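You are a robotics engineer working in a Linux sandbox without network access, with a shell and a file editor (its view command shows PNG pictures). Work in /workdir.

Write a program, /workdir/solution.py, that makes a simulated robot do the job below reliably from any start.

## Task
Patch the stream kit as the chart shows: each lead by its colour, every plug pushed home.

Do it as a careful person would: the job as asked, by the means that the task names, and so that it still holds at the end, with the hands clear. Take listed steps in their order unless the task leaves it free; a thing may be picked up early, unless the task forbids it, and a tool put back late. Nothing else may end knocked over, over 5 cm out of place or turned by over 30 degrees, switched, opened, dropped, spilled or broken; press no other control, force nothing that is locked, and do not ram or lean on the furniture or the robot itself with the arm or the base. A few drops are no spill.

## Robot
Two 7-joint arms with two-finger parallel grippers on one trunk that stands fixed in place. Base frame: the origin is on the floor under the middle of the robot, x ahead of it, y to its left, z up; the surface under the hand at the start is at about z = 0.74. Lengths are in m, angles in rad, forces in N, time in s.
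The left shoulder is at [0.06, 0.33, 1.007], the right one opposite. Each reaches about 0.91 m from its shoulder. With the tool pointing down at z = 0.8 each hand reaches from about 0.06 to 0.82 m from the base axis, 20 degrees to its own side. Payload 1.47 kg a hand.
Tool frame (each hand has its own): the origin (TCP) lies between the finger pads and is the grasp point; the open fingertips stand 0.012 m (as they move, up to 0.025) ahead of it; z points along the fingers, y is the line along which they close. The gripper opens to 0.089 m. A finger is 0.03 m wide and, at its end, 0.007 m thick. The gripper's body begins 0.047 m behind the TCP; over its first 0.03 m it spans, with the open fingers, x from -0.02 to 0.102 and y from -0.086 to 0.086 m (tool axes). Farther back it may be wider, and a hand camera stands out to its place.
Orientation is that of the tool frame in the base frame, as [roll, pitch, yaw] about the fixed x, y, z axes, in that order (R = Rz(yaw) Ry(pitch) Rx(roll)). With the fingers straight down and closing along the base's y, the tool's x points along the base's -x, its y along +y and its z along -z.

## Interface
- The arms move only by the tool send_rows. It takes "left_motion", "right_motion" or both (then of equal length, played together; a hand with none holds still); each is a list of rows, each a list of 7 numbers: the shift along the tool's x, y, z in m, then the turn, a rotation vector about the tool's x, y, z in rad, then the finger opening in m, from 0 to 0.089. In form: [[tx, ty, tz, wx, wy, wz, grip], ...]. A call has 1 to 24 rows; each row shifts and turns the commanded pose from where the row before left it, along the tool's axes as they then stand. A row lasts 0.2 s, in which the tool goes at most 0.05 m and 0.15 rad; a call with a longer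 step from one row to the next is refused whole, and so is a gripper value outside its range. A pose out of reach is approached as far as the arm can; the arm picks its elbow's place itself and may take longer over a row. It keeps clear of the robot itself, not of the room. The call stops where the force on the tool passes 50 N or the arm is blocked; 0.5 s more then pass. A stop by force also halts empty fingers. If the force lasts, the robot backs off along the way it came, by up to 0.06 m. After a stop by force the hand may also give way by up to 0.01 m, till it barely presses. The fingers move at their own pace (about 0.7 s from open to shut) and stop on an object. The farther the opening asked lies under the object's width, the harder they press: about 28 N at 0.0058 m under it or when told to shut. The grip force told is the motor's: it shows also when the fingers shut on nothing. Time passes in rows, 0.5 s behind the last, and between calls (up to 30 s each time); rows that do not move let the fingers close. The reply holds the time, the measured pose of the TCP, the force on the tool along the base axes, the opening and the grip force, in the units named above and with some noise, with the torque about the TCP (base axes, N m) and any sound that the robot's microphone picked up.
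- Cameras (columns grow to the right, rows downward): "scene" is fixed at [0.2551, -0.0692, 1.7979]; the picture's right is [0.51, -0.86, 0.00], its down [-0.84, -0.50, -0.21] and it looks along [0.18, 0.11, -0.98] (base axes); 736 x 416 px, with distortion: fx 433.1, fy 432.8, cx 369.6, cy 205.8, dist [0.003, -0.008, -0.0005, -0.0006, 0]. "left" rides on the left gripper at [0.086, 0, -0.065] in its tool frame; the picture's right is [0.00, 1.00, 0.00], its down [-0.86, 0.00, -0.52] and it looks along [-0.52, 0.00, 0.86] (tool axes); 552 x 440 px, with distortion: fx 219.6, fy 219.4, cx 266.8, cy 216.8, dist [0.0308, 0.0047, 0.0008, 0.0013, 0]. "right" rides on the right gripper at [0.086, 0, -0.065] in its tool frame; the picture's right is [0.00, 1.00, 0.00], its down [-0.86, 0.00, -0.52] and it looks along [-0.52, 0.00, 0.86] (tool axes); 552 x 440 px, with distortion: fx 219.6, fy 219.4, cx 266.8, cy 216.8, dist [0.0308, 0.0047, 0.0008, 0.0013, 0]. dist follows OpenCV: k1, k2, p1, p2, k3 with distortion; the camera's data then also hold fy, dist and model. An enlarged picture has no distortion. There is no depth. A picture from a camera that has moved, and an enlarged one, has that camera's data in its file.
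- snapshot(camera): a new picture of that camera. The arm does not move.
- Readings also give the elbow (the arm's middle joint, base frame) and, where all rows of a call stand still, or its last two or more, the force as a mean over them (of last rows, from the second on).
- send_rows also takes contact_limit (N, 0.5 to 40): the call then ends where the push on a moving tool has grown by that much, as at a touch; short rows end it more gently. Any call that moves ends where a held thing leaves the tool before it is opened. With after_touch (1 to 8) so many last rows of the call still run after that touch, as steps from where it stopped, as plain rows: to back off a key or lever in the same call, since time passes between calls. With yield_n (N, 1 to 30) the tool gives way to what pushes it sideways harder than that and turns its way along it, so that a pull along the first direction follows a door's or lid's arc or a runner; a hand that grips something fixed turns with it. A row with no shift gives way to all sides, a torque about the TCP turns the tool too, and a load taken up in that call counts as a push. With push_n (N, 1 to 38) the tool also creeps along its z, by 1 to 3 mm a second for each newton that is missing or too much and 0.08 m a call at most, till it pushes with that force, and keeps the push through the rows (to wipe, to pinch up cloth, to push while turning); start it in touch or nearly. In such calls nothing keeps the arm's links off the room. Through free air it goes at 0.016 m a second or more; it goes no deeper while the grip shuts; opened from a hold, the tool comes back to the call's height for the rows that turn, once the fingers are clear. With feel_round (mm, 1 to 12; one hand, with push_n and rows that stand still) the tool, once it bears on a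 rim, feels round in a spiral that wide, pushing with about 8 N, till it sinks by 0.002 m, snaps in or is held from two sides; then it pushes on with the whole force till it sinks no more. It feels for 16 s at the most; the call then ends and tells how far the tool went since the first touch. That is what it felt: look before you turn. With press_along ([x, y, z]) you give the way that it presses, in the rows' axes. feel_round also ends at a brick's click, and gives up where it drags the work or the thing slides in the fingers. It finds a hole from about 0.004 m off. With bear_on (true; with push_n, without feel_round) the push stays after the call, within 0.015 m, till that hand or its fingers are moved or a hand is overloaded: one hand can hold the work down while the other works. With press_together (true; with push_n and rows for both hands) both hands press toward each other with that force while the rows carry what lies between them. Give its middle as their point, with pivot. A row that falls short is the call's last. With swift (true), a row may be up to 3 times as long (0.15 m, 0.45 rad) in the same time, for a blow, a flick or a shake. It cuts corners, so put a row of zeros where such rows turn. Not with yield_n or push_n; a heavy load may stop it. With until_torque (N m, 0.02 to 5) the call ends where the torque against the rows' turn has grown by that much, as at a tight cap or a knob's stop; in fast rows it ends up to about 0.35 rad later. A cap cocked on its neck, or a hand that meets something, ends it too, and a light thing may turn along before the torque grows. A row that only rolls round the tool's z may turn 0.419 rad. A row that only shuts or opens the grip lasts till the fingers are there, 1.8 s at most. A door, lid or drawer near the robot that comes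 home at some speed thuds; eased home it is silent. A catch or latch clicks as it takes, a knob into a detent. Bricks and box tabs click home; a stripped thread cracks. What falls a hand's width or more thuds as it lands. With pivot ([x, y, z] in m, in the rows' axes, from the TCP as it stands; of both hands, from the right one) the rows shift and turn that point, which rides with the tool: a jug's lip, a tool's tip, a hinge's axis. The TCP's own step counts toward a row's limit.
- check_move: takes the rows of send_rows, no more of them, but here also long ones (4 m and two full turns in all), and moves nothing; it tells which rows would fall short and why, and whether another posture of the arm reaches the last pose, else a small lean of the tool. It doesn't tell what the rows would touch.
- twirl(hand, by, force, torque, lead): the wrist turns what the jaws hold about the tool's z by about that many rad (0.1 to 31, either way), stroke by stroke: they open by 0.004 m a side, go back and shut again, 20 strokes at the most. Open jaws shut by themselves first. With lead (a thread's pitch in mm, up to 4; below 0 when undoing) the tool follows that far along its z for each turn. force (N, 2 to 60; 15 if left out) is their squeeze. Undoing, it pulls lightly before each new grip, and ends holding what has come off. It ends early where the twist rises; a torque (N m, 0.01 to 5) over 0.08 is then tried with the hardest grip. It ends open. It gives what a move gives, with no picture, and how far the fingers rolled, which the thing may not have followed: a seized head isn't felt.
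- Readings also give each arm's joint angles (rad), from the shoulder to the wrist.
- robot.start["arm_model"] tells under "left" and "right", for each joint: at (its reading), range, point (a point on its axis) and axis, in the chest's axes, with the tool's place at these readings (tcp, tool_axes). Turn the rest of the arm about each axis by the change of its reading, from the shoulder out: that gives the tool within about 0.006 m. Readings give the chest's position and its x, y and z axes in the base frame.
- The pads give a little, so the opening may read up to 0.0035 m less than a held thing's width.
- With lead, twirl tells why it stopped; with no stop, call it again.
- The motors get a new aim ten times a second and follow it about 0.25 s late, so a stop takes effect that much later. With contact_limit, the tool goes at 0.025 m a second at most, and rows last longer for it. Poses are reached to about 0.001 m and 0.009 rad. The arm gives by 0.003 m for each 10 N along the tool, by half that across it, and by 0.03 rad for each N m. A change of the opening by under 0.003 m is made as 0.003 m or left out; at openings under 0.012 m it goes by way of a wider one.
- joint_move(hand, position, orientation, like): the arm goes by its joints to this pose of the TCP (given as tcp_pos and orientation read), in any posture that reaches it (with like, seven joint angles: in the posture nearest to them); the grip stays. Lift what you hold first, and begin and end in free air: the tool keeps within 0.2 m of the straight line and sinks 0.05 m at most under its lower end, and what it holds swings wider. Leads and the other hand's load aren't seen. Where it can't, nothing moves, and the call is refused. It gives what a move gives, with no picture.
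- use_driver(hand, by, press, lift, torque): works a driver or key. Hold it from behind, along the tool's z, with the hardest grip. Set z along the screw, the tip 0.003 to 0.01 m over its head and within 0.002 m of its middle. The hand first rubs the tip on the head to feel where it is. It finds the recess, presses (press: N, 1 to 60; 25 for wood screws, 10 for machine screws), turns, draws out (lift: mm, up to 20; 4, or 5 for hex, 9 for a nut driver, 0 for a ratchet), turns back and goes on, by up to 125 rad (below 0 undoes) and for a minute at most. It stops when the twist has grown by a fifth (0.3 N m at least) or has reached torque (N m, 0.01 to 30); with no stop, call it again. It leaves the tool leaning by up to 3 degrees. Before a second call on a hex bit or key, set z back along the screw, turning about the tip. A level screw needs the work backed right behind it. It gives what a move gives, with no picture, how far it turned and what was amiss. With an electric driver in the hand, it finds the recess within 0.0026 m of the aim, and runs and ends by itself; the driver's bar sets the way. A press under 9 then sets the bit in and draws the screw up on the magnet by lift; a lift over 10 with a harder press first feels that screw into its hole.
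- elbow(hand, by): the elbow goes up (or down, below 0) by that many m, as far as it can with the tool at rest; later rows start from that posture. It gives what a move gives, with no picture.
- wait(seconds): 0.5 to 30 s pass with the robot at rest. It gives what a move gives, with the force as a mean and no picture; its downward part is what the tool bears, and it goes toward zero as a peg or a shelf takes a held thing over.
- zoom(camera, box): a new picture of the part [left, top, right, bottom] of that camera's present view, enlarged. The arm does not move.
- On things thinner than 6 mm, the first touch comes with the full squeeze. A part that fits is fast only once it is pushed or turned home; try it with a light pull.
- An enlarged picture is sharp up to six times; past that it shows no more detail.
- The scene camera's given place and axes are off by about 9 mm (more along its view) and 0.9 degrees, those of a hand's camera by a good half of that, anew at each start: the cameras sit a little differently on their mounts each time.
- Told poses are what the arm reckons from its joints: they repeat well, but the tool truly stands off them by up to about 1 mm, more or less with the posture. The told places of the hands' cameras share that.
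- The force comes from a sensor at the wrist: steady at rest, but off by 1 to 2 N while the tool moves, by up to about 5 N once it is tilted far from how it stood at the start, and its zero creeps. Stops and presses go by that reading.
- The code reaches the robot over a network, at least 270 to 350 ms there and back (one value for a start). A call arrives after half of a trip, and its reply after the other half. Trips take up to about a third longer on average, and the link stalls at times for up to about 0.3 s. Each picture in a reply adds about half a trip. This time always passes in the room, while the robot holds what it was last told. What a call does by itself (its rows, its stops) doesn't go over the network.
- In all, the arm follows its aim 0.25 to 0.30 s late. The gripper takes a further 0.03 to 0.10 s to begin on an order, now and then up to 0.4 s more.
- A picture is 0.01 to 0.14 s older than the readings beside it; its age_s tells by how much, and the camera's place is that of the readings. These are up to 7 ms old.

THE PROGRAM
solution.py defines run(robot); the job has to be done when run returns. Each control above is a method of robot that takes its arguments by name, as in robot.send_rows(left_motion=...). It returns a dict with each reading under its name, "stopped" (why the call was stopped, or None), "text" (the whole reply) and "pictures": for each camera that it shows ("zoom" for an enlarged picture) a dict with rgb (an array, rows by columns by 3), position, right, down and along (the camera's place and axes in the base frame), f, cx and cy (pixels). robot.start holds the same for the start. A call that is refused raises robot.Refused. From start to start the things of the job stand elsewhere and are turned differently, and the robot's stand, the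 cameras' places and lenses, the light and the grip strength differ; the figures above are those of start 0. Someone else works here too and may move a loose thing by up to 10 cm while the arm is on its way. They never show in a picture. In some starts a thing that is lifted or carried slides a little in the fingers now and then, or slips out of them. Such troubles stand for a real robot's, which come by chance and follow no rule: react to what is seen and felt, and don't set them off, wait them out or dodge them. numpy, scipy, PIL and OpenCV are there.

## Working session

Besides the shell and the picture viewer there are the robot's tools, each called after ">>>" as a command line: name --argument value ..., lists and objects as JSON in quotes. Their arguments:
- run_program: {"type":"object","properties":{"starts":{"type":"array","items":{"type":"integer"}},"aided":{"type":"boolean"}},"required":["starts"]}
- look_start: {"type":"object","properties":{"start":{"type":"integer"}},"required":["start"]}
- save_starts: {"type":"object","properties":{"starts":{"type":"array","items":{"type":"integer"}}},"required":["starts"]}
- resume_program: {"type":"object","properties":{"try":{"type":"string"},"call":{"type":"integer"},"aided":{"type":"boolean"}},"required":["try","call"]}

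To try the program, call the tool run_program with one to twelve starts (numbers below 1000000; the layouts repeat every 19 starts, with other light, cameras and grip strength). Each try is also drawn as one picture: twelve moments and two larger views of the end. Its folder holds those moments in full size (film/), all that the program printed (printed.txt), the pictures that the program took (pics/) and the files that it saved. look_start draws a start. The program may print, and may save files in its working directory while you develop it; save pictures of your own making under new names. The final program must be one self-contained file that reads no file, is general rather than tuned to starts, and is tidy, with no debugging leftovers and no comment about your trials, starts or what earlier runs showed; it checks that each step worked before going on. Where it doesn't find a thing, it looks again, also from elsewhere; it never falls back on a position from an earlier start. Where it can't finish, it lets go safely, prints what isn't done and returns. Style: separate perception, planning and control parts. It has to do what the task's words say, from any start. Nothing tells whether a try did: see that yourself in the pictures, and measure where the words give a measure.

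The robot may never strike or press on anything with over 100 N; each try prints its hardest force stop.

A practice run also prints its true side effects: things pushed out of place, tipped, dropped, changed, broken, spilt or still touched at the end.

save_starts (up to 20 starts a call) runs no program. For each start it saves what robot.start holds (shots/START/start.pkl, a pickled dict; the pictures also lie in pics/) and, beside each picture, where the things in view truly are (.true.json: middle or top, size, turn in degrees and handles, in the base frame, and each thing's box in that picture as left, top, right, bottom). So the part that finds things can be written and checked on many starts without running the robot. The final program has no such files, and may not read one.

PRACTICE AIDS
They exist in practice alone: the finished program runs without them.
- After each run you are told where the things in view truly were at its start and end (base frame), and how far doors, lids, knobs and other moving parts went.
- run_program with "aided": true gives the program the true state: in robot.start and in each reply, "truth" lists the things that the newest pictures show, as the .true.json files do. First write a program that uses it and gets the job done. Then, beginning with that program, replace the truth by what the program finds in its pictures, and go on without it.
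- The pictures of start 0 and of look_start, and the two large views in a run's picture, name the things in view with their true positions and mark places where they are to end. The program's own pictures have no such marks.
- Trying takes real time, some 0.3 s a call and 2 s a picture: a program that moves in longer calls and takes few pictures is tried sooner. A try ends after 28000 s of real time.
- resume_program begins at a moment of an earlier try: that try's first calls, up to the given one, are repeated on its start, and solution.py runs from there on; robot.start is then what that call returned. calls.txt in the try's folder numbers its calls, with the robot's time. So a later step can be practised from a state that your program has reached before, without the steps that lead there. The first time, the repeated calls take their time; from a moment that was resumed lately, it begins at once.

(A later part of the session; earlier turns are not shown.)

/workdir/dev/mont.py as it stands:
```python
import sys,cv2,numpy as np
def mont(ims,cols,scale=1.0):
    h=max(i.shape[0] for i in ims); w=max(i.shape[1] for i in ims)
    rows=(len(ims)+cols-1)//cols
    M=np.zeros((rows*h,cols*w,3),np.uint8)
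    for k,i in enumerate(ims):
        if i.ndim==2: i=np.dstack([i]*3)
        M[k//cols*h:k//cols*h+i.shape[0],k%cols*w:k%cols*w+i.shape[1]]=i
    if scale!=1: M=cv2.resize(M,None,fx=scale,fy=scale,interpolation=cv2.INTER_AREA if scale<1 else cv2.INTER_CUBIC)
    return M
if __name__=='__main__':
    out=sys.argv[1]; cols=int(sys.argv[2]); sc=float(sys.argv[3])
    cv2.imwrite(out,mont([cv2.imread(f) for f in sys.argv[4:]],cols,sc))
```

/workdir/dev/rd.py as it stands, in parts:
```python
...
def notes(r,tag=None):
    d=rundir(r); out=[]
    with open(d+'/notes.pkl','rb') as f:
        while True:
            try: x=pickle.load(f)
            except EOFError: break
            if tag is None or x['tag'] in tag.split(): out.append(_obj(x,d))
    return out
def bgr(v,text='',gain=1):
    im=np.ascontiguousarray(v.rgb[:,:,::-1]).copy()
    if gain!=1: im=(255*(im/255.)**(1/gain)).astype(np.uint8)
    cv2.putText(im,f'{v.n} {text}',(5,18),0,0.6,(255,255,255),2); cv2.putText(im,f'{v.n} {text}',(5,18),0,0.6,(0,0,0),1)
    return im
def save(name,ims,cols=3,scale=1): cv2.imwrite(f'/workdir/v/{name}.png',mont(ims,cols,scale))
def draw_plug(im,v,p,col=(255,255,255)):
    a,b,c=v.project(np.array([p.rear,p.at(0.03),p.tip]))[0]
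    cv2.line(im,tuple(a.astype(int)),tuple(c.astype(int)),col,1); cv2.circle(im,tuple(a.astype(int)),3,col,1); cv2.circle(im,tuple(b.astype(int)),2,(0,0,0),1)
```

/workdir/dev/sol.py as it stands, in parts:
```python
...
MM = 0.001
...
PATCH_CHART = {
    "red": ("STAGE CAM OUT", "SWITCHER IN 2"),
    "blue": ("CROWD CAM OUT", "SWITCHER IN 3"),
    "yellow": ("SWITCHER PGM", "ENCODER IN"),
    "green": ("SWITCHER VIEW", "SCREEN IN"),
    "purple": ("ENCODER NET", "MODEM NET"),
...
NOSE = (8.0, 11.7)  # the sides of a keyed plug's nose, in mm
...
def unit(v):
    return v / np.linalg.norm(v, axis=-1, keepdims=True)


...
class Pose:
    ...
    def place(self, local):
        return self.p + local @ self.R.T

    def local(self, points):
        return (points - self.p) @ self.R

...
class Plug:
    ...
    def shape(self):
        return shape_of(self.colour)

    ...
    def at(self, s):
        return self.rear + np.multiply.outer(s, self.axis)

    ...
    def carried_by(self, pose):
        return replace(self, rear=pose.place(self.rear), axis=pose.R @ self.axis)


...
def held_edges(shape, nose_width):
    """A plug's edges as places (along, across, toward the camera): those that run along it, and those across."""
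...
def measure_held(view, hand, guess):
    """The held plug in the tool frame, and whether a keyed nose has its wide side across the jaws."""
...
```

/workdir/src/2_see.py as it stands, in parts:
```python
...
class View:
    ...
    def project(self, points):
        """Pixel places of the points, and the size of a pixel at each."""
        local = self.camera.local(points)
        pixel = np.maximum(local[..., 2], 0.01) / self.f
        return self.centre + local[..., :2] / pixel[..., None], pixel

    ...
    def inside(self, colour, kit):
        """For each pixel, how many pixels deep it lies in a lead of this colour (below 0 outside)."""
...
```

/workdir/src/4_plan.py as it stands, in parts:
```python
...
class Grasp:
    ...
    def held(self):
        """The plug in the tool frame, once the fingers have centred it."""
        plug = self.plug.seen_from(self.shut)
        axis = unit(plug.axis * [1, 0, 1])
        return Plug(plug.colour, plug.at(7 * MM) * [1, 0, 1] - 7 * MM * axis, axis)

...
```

View /workdir/v/a.png

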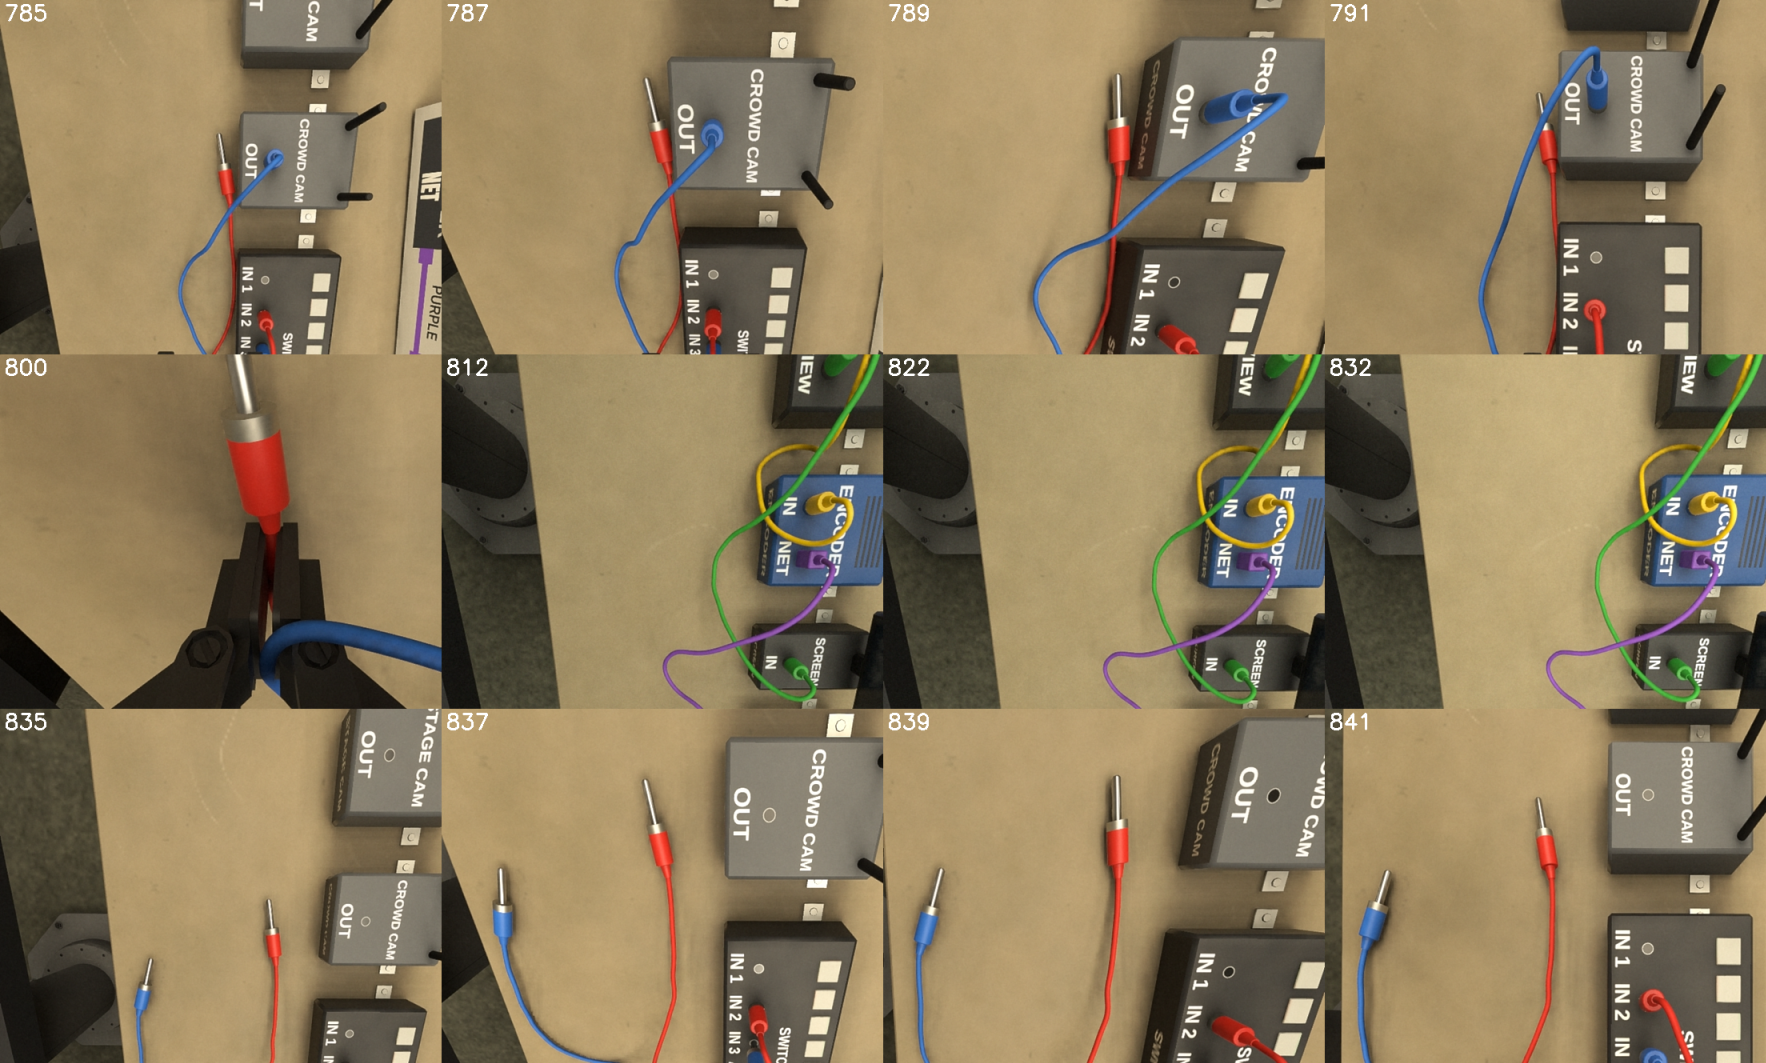

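```bash
cd /workdir; cat > dev/t1.py <<'E'
from rd import *
ns=notes(21,'judge')
ims=[]
for x in ns:
    if x['view'].n in (462,622,781,717,969,341):
        v=x['view']; im=bgr(v,x['name']); 
        if x['plug']: draw_plug(im,v,x['plug'])
        ims.append(im)
        col={n:c for c,ns_ in PATCH_CHART.items() for n in ns_}[x['name']]
        m=v.inside(col,x['kit'])>0
        ims.append(np.dstack([m*255]*3).astype(np.uint8))
save('a',ims,4,0.8)
ims=[]
for x in notes(21,'held'):
    if x['view'].n in (851,855,858,862,875,898,901,904,908,236,283,290):
        v=x['view']; im=bgr(v,x['stage']); draw_plug(im,v,x['held'].carried_by(x['hand'])); ims.append(im)
save('b',ims,4,0.8)
E
cd dev; python3 t1.py
```

```text
(no output)
```

View /workdir/v/a.png

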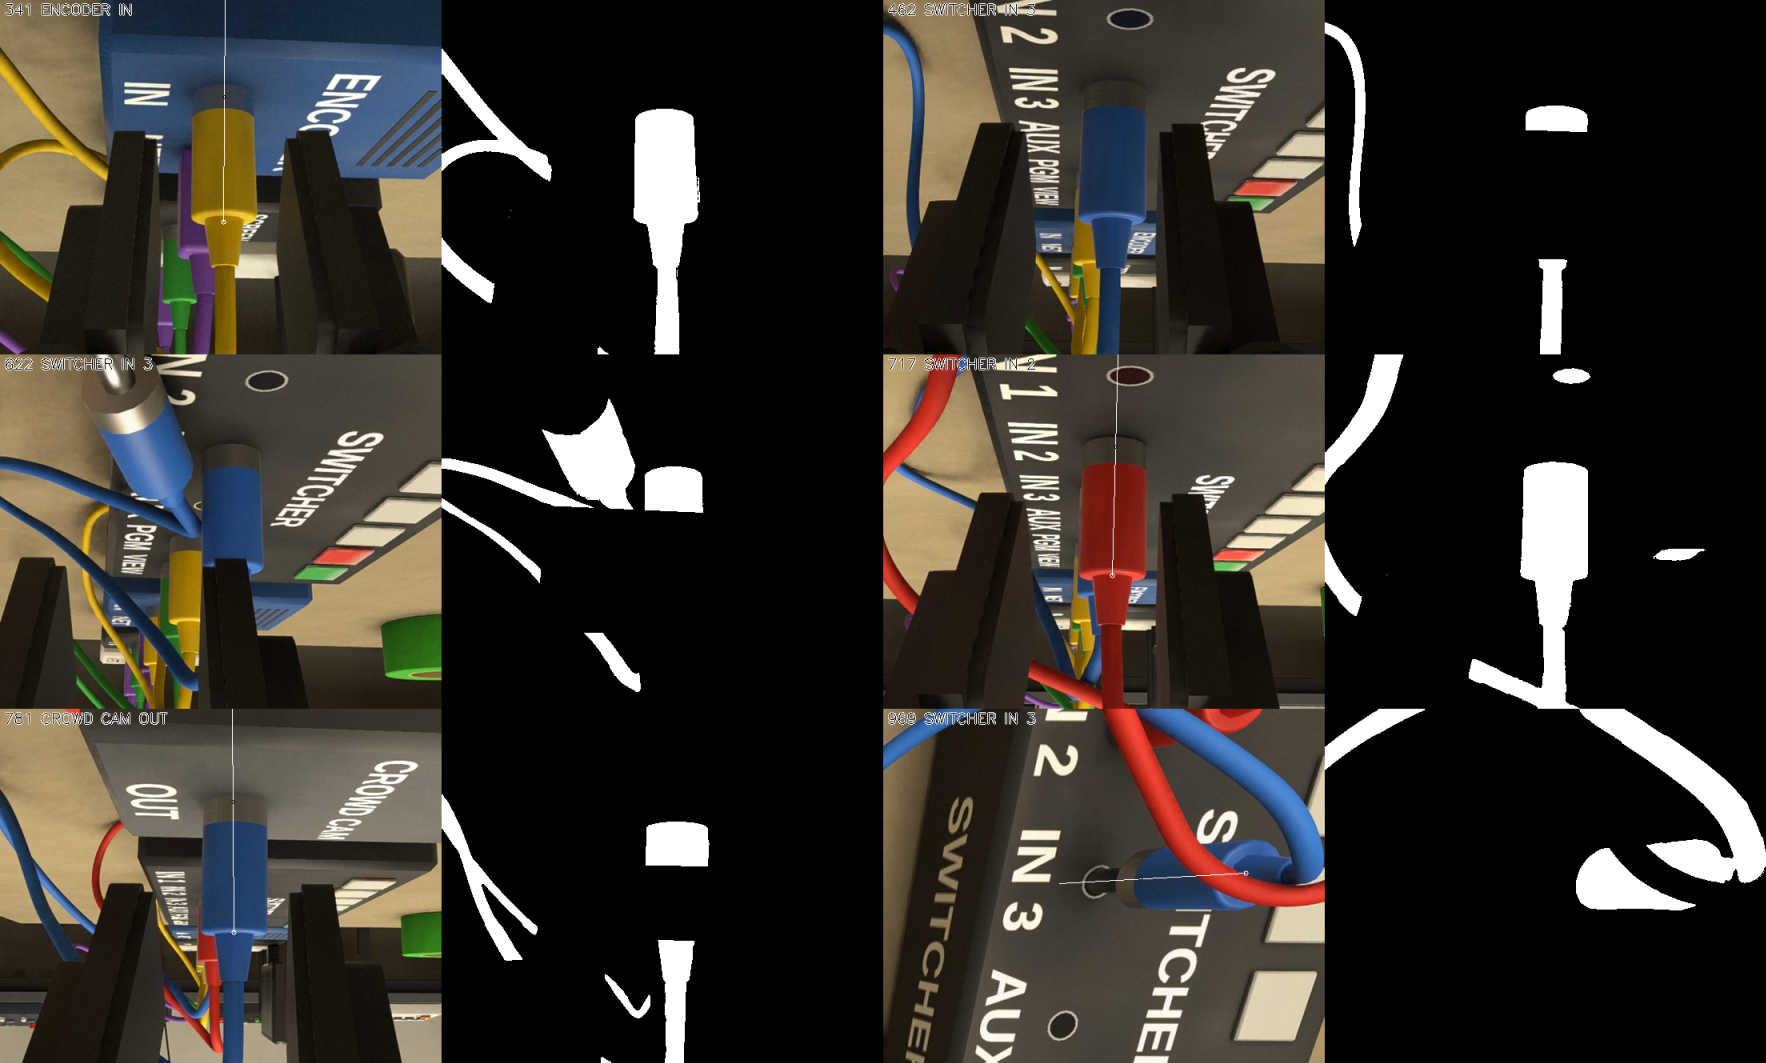

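View /workdir/v/b.png

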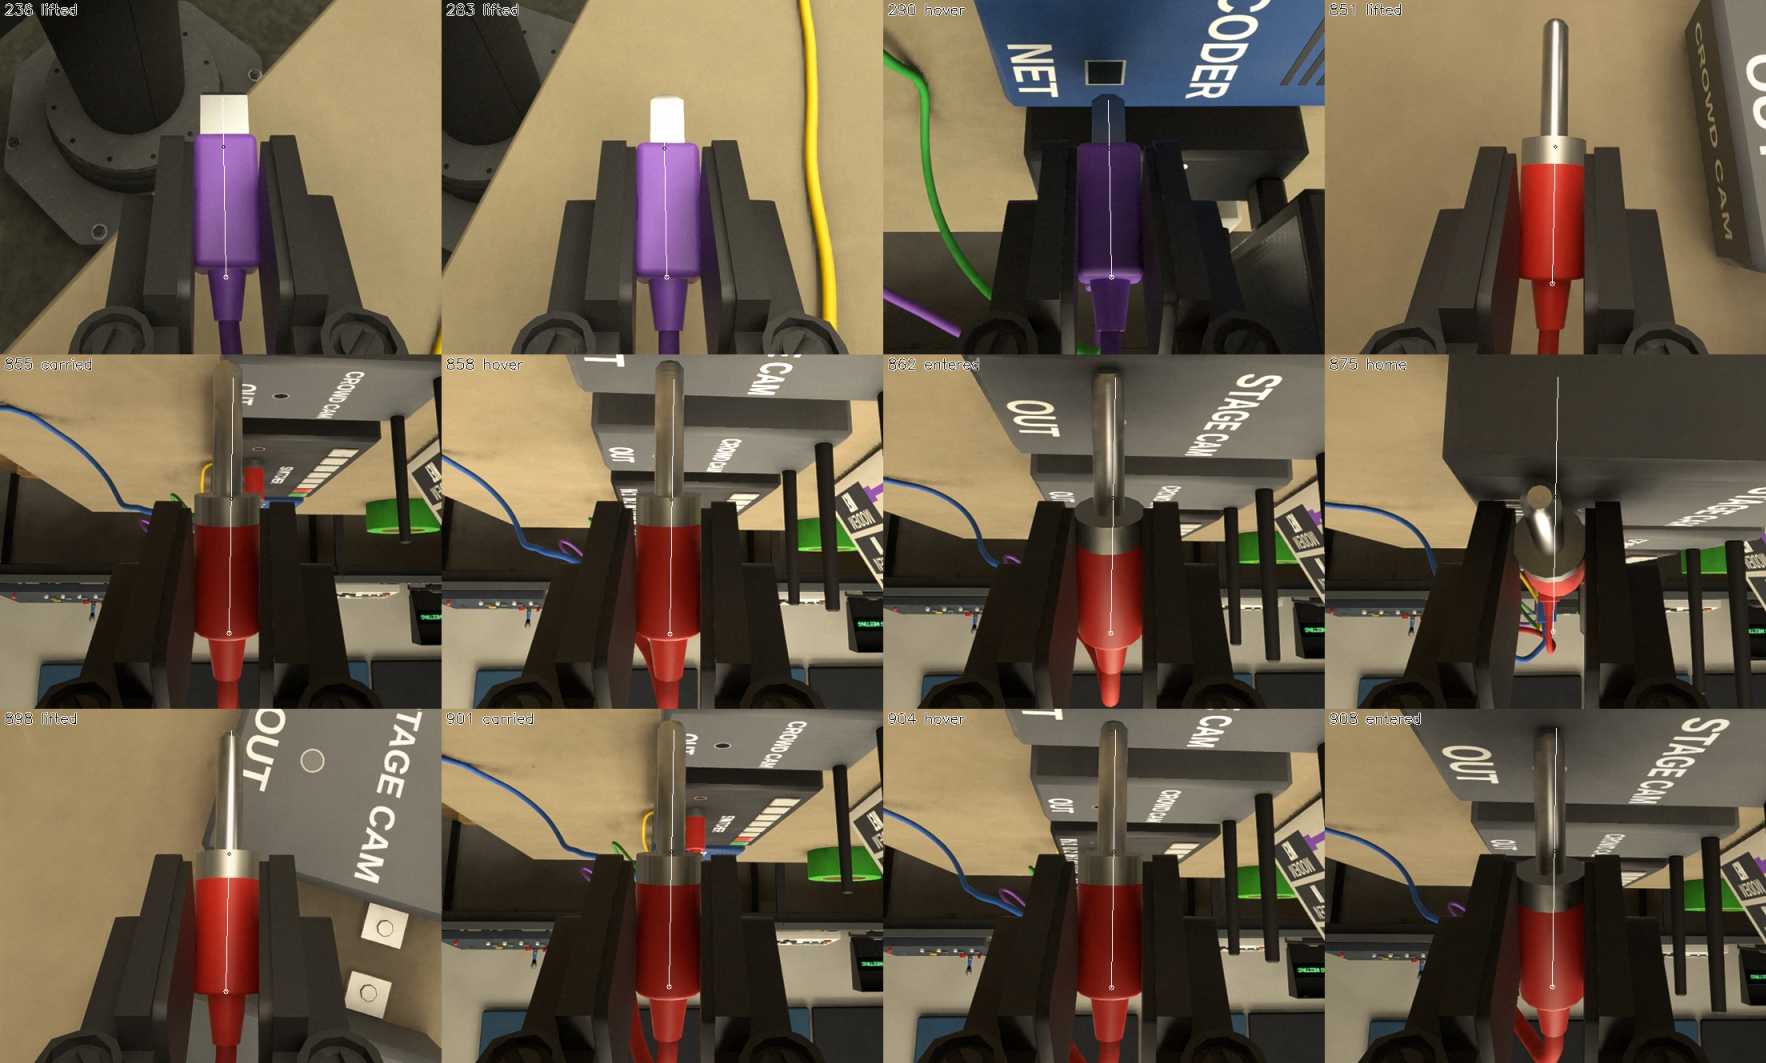

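```bash
cd /workdir; cat dev/held.py; cat > dev/t1.py <<'E'
from rd import *
x=notes(21,'held')[3]
for t in x['truth']:
    if 'plug' in t['name']: print(t)
E
cd dev; python3 t1.py
```

```text
import sys,time; sys.path.insert(0,'/workdir/dev')
from rd import *
ims=[]
np.set_printoptions(precision=2,suppress=True,linewidth=200)
show=[int(a) for a in sys.argv[2:]]
for x in notes(sys.argv[1],'shut lifted hover home held'):
    v=x['view'] if 'view' in x else x['views'][1]
    held=x['held']; t=time.time()
    m,wide=measure_held(v,x['hand'],held)
    w=m.carried_by(x['hand'])
    extra=''
    if x['tag']=='shut': extra=f"z {(w.middle[2]-x['kit'].table)/MM:.2f} elev {np.degrees(np.arcsin(w.axis[2])):.1f}"
    if x['tag']=='home': extra=f"front {(w.at(0.03)-x['socket'])/MM} tilt {np.degrees(w.axis[:2])}"
    print(v.n,x['tag'],m.colour,round(m.score,2),wide,'dmid',(m.middle-held.middle)/MM,'dtip',(m.tip-held.tip)/MM,'dang %.1f yaw %.1f'%(np.degrees(np.arctan2(m.axis[0],m.axis[2])-np.arctan2(held.axis[0],held.axis[2])),np.degrees(m.axis[1])),extra)
    if v.n not in show: continue
    im=bgr(v,x['tag'],1.5); k=3
    big=cv2.resize(im,None,fx=k,fy=k,interpolation=cv2.INTER_CUBIC)
    ac=unit(np.array([0,1,0])-m.axis[1]*m.axis); fr=np.array([m.axis,ac,np.cross(ac,m.axis)])
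    uv=v.project(x['hand'].place(m.rear+np.concatenate(held_edges(m.shape,NOSE[int(wide)]))@fr))[0]
    for p in uv: cv2.circle(big,tuple(((p+0.5)*k-0.5).round().astype(int)),1,(0,0,255),-1)
    c=int(uv[:,0].mean()*k)
    ims.append(big[100:,c-160:c+160])
if ims: save('a',ims,6,1)
{'name': 'red plug', 'centre': [0.478, 0.304, 0.747], 'size': [0.015, 0.015, 0.07], 'yaw': -26.0, 'tilt': 90, 'foot_top_z': [0.739, 0.756]}
{'name': 'red plug', 'centre': [0.519, 0.283, 0.747], 'size': [0.015, 0.015, 0.07], 'yaw': -24.0, 'tilt': 90, 'foot_top_z': [0.739, 0.756]}
{'name': 'blue plug', 'centre': [0.369, 0.271, 0.748], 'size': [0.015, 0.015, 0.07], 'yaw': -57.0, 'tilt': 88, 'foot_top_z': [0.739, 0.756]}
{'name': 'blue plug', 'centre': [0.41, 0.288, 0.748], 'size': [0.015, 0.015, 0.07], 'yaw': -62.0, 'tilt': 87, 'foot_top_z': [0.739, 0.757]}
{'name': 'yellow plug', 'centre': [0.364, -0.018, 0.748], 'size': [0.015, 0.015, 0.07], 'yaw': -2.0, 'tilt': 90, 'foot_top_z': [0.74, 0.755]}
{'name': 'yellow plug', 'centre': [0.407, -0.044, 0.748], 'size': [0.015, 0.015, 0.07], 'yaw': 166.0, 'tilt': 90, 'foot_top_z': [0.74, 0.755]}
{'name': 'green plug', 'centre': [0.461, -0.129, 0.748], 'size': [0.015, 0.015, 0.07], 'yaw': -172.0, 'tilt': 87, 'foot_top_z': [0.738, 0.757]}
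{'name': 'green plug', 'centre': [0.503, -0.152, 0.748], 'size': [0.015, 0.015, 0.07], 'yaw': 115.0, 'tilt': 90, 'foot_top_z': [0.74, 0.755]}
{'name': 'purple plug', 'centre': [0.333, -0.19, 0.75], 'size': [0.015, 0.015, 0.053], 'yaw': 35.0, 'tilt': 78, 'foot_top_z': [0.737, 0.763]}
{'name': 'purple plug', 'centre': [0.562, -0.434, 0.82], 'size': [0.015, 0.015, 0.053], 'yaw': 90.0, 'tilt': 1, 'foot_top_z': [0.793, 0.846]}
```

```bash
cd /workdir; cat > dev/held.py <<'E'
import sys,time; sys.path.insert(0,'/workdir/dev')
from rd import *
ims=[]
np.set_printoptions(precision=1,suppress=True,linewidth=200,floatmode='fixed',sign=' ')
show=[int(a) for a in sys.argv[2:]]
E=[]
for r in sys.argv[1].split(','):
  for x in notes(r,'held'):
    if x['stage'] not in ('lifted','carried','hover') and x['view'].n not in show: continue
    if show and x['view'].n not in show: continue
    v=x['view']; held=x['held']; hand=x['hand']
    m,wide=measure_held(v,hand,held)
    sc=(held.shape.length-0.01)/2
    ts=[t for t in x['truth'] or [] if t['name']==held.colour+' plug']
    if not ts: continue
    t=min(ts,key=lambda t:np.linalg.norm(hand.local(np.array(t['centre']))-held.at(sc)))
    c=hand.local(np.array(t['centre']))
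    def err(p):
        d=p.at(sc)-c; n=np.cross(p.axis,[0,1,0]); w=hand.R@p.axis
        tilt=np.degrees(np.arccos(abs(w[2])))
        return np.array([d@p.axis/MM,d[1]/MM,d@n/MM,tilt-t['tilt']])
    print(r,v.n,f"{x['stage']:8s}{m.colour:7s}",'%.2f'%m.score,int(wide),'ang %2.0f'%np.degrees(np.arcsin(held.axis[0])),'tilt %2d'%t['tilt'],'prior',err(held),'fit',err(m))
    E.append(np.r_[err(held),err(m)])
    if v.n not in show: continue
    im=bgr(v,x['tag'],1.5); k=3
    big=cv2.resize(im,None,fx=k,fy=k,interpolation=cv2.INTER_CUBIC)
    ac=unit(np.array([0,1,0])-m.axis[1]*m.axis); fr=np.array([m.axis,ac,np.cross(ac,m.axis)])
    uv=v.project(x['hand'].place(m.rear+np.concatenate(held_edges(m.shape,NOSE[int(wide)]))@fr))[0]
    for p in uv: cv2.circle(big,tuple(((p+0.5)*k-0.5).round().astype(int)),1,(0,0,255),-1)
    c=int(uv[:,0].mean()*k)
    ims.append(big[:,c-160:c+160])
E=np.array(E); print('median',np.median(E,0),'\nstd   ',E.std(0))
if ims: save('a',ims,6,1)
E
cd dev; python3 held.py 21
```

```text
21 156 lifted  purple  0.86 0 ang 37 tilt 90 prior [ 0.3 -0.1 -0.0 -0.4] fit [ 0.5  0.0 -0.4 -2.5]
21 160 carried purple  0.67 0 ang 37 tilt  1 prior [ 0.0 -0.2  0.1 -0.7] fit [ 0.3  0.2 -0.7  1.5]
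21 163 hover   purple  0.74 0 ang 37 tilt  1 prior [ 0.5 -0.4 -0.0 -0.8] fit [ 0.6  0.0 -0.7  0.3]
21 196 lifted  green   0.70 0 ang 30 tilt 90 prior [ 0.7  0.1  0.5 -0.1] fit [ 0.6  0.2 -0.9 -1.2]
21 200 carried green   0.73 0 ang 30 tilt  1 prior [-0.0  0.7  1.3 -0.9] fit [ 0.0  0.9 -0.2 -0.7]
21 203 hover   green   0.69 0 ang 30 tilt  1 prior [-0.1  0.8  1.0 -0.9] fit [-0.2  0.9 -0.6 -0.7]
21 236 lifted  purple  0.79 1 ang 30 tilt 90 prior [-1.1  0.5  0.1 -0.4] fit [-0.6  0.6 -1.2 -5.6]
21 283 lifted  purple  0.80 0 ang 30 tilt 90 prior [ 1.2  0.5  0.3 -0.3] fit [-0.7  0.9 -2.4 -2.3]
21 287 carried purple  0.73 0 ang 30 tilt  0 prior [ 1.4  0.1  0.2  0.1] fit [ 0.1  0.0 -2.8  1.7]
21 290 hover   purple  0.73 0 ang 30 tilt  0 prior [ 1.6  1.1 -0.6  0.1] fit [ 0.2  0.6 -3.5  1.7]
21 322 lifted  yellow  0.75 0 ang 31 tilt 90 prior [ 0.8  0.2  0.4 -0.5] fit [ 0.8  0.2 -0.1 -1.1]
21 325 carried yellow  0.73 0 ang 31 tilt  0 prior [ 0.7  0.1  0.5  0.3] fit [-0.4  0.3 -1.4  1.2]
21 328 hover   yellow  0.71 0 ang 31 tilt  0 prior [ 1.4  1.1 -0.2  0.2] fit [ 0.4  1.0 -2.2  1.9]
21 361 lifted  green   0.80 0 ang 42 tilt 81 prior [ 1.1 -0.3 -0.9 -0.6] fit [ 0.2  0.1 -0.6 -1.5]
21 364 carried green   0.72 0 ang 42 tilt  2 prior [ 1.2 -0.7 -0.8 -1.8] fit [ 0.6 -0.1 -0.5 -0.3]
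21 367 hover   green   0.76 0 ang 42 tilt  2 prior [ 1.6  0.2 -0.9 -1.7] fit [ 0.9  0.8 -0.4 -0.8]
21 399 lifted  yellow  0.74 0 ang 31 tilt 90 prior [-1.2  0.8 -0.4 -0.7] fit [ 0.8  0.9 -0.6 -1.1]
21 402 carried yellow  0.71 0 ang 31 tilt  0 prior [-1.5  0.0 -0.4  0.3] fit [-0.0  0.1 -2.0  1.8]
21 405 hover   yellow  0.73 0 ang 31 tilt  0 prior [-1.5  0.5 -0.6  0.2] fit [-0.2  0.5 -2.5  2.1]
21 440 lifted  blue    0.71 0 ang 35 tilt 87 prior [ 3.6 -0.3  0.8  1.3] fit [ 2.3  0.3 -0.4 -0.8]
21 444 carried blue    0.64 0 ang 35 tilt  1 prior [ 4.3  0.2  0.5 -0.5] fit [ 1.8  0.1 -3.1  1.1]
21 447 hover   blue    0.65 0 ang 35 tilt  0 prior [ 3.4  0.3  0.6  0.3] fit [ 1.2  0.1 -2.9  1.4]
21 482 lifted  blue    0.70 0 ang 30 tilt 91 prior [ 2.2 -0.3  1.7 -1.2] fit [ 1.8 -0.1 -0.2 -1.5]
21 485 carried blue    0.67 0 ang 30 tilt  1 prior [ 2.8 -0.3  0.4 -0.7] fit [ 1.3 -0.3 -3.2 -0.3]
21 488 hover   blue    0.67 0 ang 30 tilt  3 prior [ 2.8  0.5  1.7 -2.7] fit [ 1.5  0.0 -2.2 -1.3]
21 524 lifted  blue    0.73 0 ang 38 tilt 90 prior [ 3.1 -0.1  1.2 -1.1] fit [ 2.4  0.1  0.5 -1.0]
21 527 carried blue    0.70 0 ang 38 tilt  1 prior [ 3.4  0.6  0.2 -0.7] fit [ 2.0 -0.0 -2.5  0.7]
21 530 hover   blue    0.70 0 ang 38 tilt  3 prior [ 4.0 -0.3  1.3 -2.8] fit [ 1.8 -0.8 -2.5 -1.1]
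21 593 lifted  blue    0.71 0 ang 38 tilt 90 prior [ 2.2 -0.2  0.8 -0.9] fit [ 1.8  1.3 -0.3 -0.8]
21 596 carried blue    0.72 0 ang 38 tilt  0 prior [ 2.6  0.6  0.3  0.2] fit [ 1.5 -0.2 -2.3  1.4]
21 599 hover   blue    0.75 0 ang 38 tilt  2 prior [ 2.9  0.6  0.1 -1.7] fit [ 1.8 -0.0 -2.7 -0.4]
21 658 lifted  blue    0.61 0 ang 42 tilt 77 prior [ 1.5 -0.4 -1.0  2.7] fit [ 2.4 -1.0 -0.6  1.1]
21 661 carried blue    0.69 0 ang 42 tilt  2 prior [ 2.6 -0.0 -1.2 -1.6] fit [ 2.3 -0.1 -2.4 -0.3]
21 664 hover   blue    0.55 0 ang 42 tilt  3 prior [ 2.6  0.8 -1.2 -2.6] fit [ 1.5  0.6 -0.6  2.3]
21 696 lifted  red     0.78 0 ang 38 tilt 90 prior [ 2.4  0.1  1.0 -0.5] fit [ 1.8 -0.9  0.0 -1.0]
21 700 carried red     0.66 0 ang 38 tilt  0 prior [ 3.1 -0.2  0.8  0.2] fit [ 2.4 -0.7 -3.4  3.2]
21 703 hover   red     0.70 0 ang 38 tilt  0 prior [ 3.6 -0.2  0.5  0.2] fit [ 2.1 -0.7 -1.7  1.3]
21 760 lifted  blue    0.74 0 ang 44 tilt 90 prior [-0.6  0.9  1.3 -0.3] fit [ 1.7  1.1  0.3 -1.2]
21 764 carried blue    0.72 0 ang 44 tilt  1 prior [-0.8  0.4  0.6 -0.6] fit [ 0.6 -0.6 -2.1  0.1]
21 767 hover   blue    0.80 0 ang 44 tilt  1 prior [-0.3  0.3  0.3 -0.6] fit [ 1.2 -0.5 -2.1  0.7]
21 851 lifted  red     0.75 0 ang 45 tilt 90 prior [ 0.5 -0.2  1.2 -0.5] fit [ 1.6 -0.6  1.2 -3.0]
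21 855 carried red     0.59 0 ang 45 tilt 14 prior [  1.9   0.0   4.0 -13.8] fit [ 1.2 -0.6  1.7 -9.0]
21 858 hover   red     0.63 0 ang 45 tilt 14 prior [  2.3  -0.2   4.0 -13.9] fit [ 1.8 -0.6  1.8 -8.9]
21 898 lifted  red     0.67 0 ang 45 tilt 82 prior [ 2.1 -0.6  0.4  1.7] fit [ 1.9 -0.6  1.3 -3.4]
21 901 carried red     0.62 0 ang 45 tilt 12 prior [  3.1   0.0   2.6 -11.7] fit [ 2.0 -0.1 -3.1 -3.8]
21 904 hover   red     0.67 0 ang 45 tilt 12 prior [  2.6  -0.3   2.6 -11.7] fit [ 1.4 -0.5 -2.9 -4.0]
median [ 1.6  0.1  0.4 -0.6  1.3  0.0 -1.1 -0.7] 
std    [ 1.5  0.4  1.1  3.6  0.9  0.6  1.4  2.5]
```

```bash
cd /workdir/dev; python3 held.py 21 322 325 440 444 855 287
```

```text
21 287 carried purple  0.73 0 ang 30 tilt  0 prior [ 1.4  0.1  0.2  0.1] fit [ 0.1  0.0 -2.8  1.7]
21 322 lifted  yellow  0.75 0 ang 31 tilt 90 prior [ 0.8  0.2  0.4 -0.5] fit [ 0.8  0.2 -0.1 -1.1]
21 325 carried yellow  0.73 0 ang 31 tilt  0 prior [ 0.7  0.1  0.5  0.3] fit [-0.4  0.3 -1.4  1.2]
21 440 lifted  blue    0.71 0 ang 35 tilt 87 prior [ 3.6 -0.3  0.8  1.3] fit [ 2.3  0.3 -0.4 -0.8]
21 444 carried blue    0.64 0 ang 35 tilt  1 prior [ 4.3  0.2  0.5 -0.5] fit [ 1.8  0.1 -3.1  1.1]
21 855 carried red     0.59 0 ang 45 tilt 14 prior [  1.9   0.0   4.0 -13.8] fit [ 1.2 -0.6  1.7 -9.0]
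median [ 1.6  0.1  0.5 -0.2  1.0  0.2 -0.9  0.2] 
std    [ 1.4  0.2  1.3  5.2  0.9  0.3  1.6  3.7]
```

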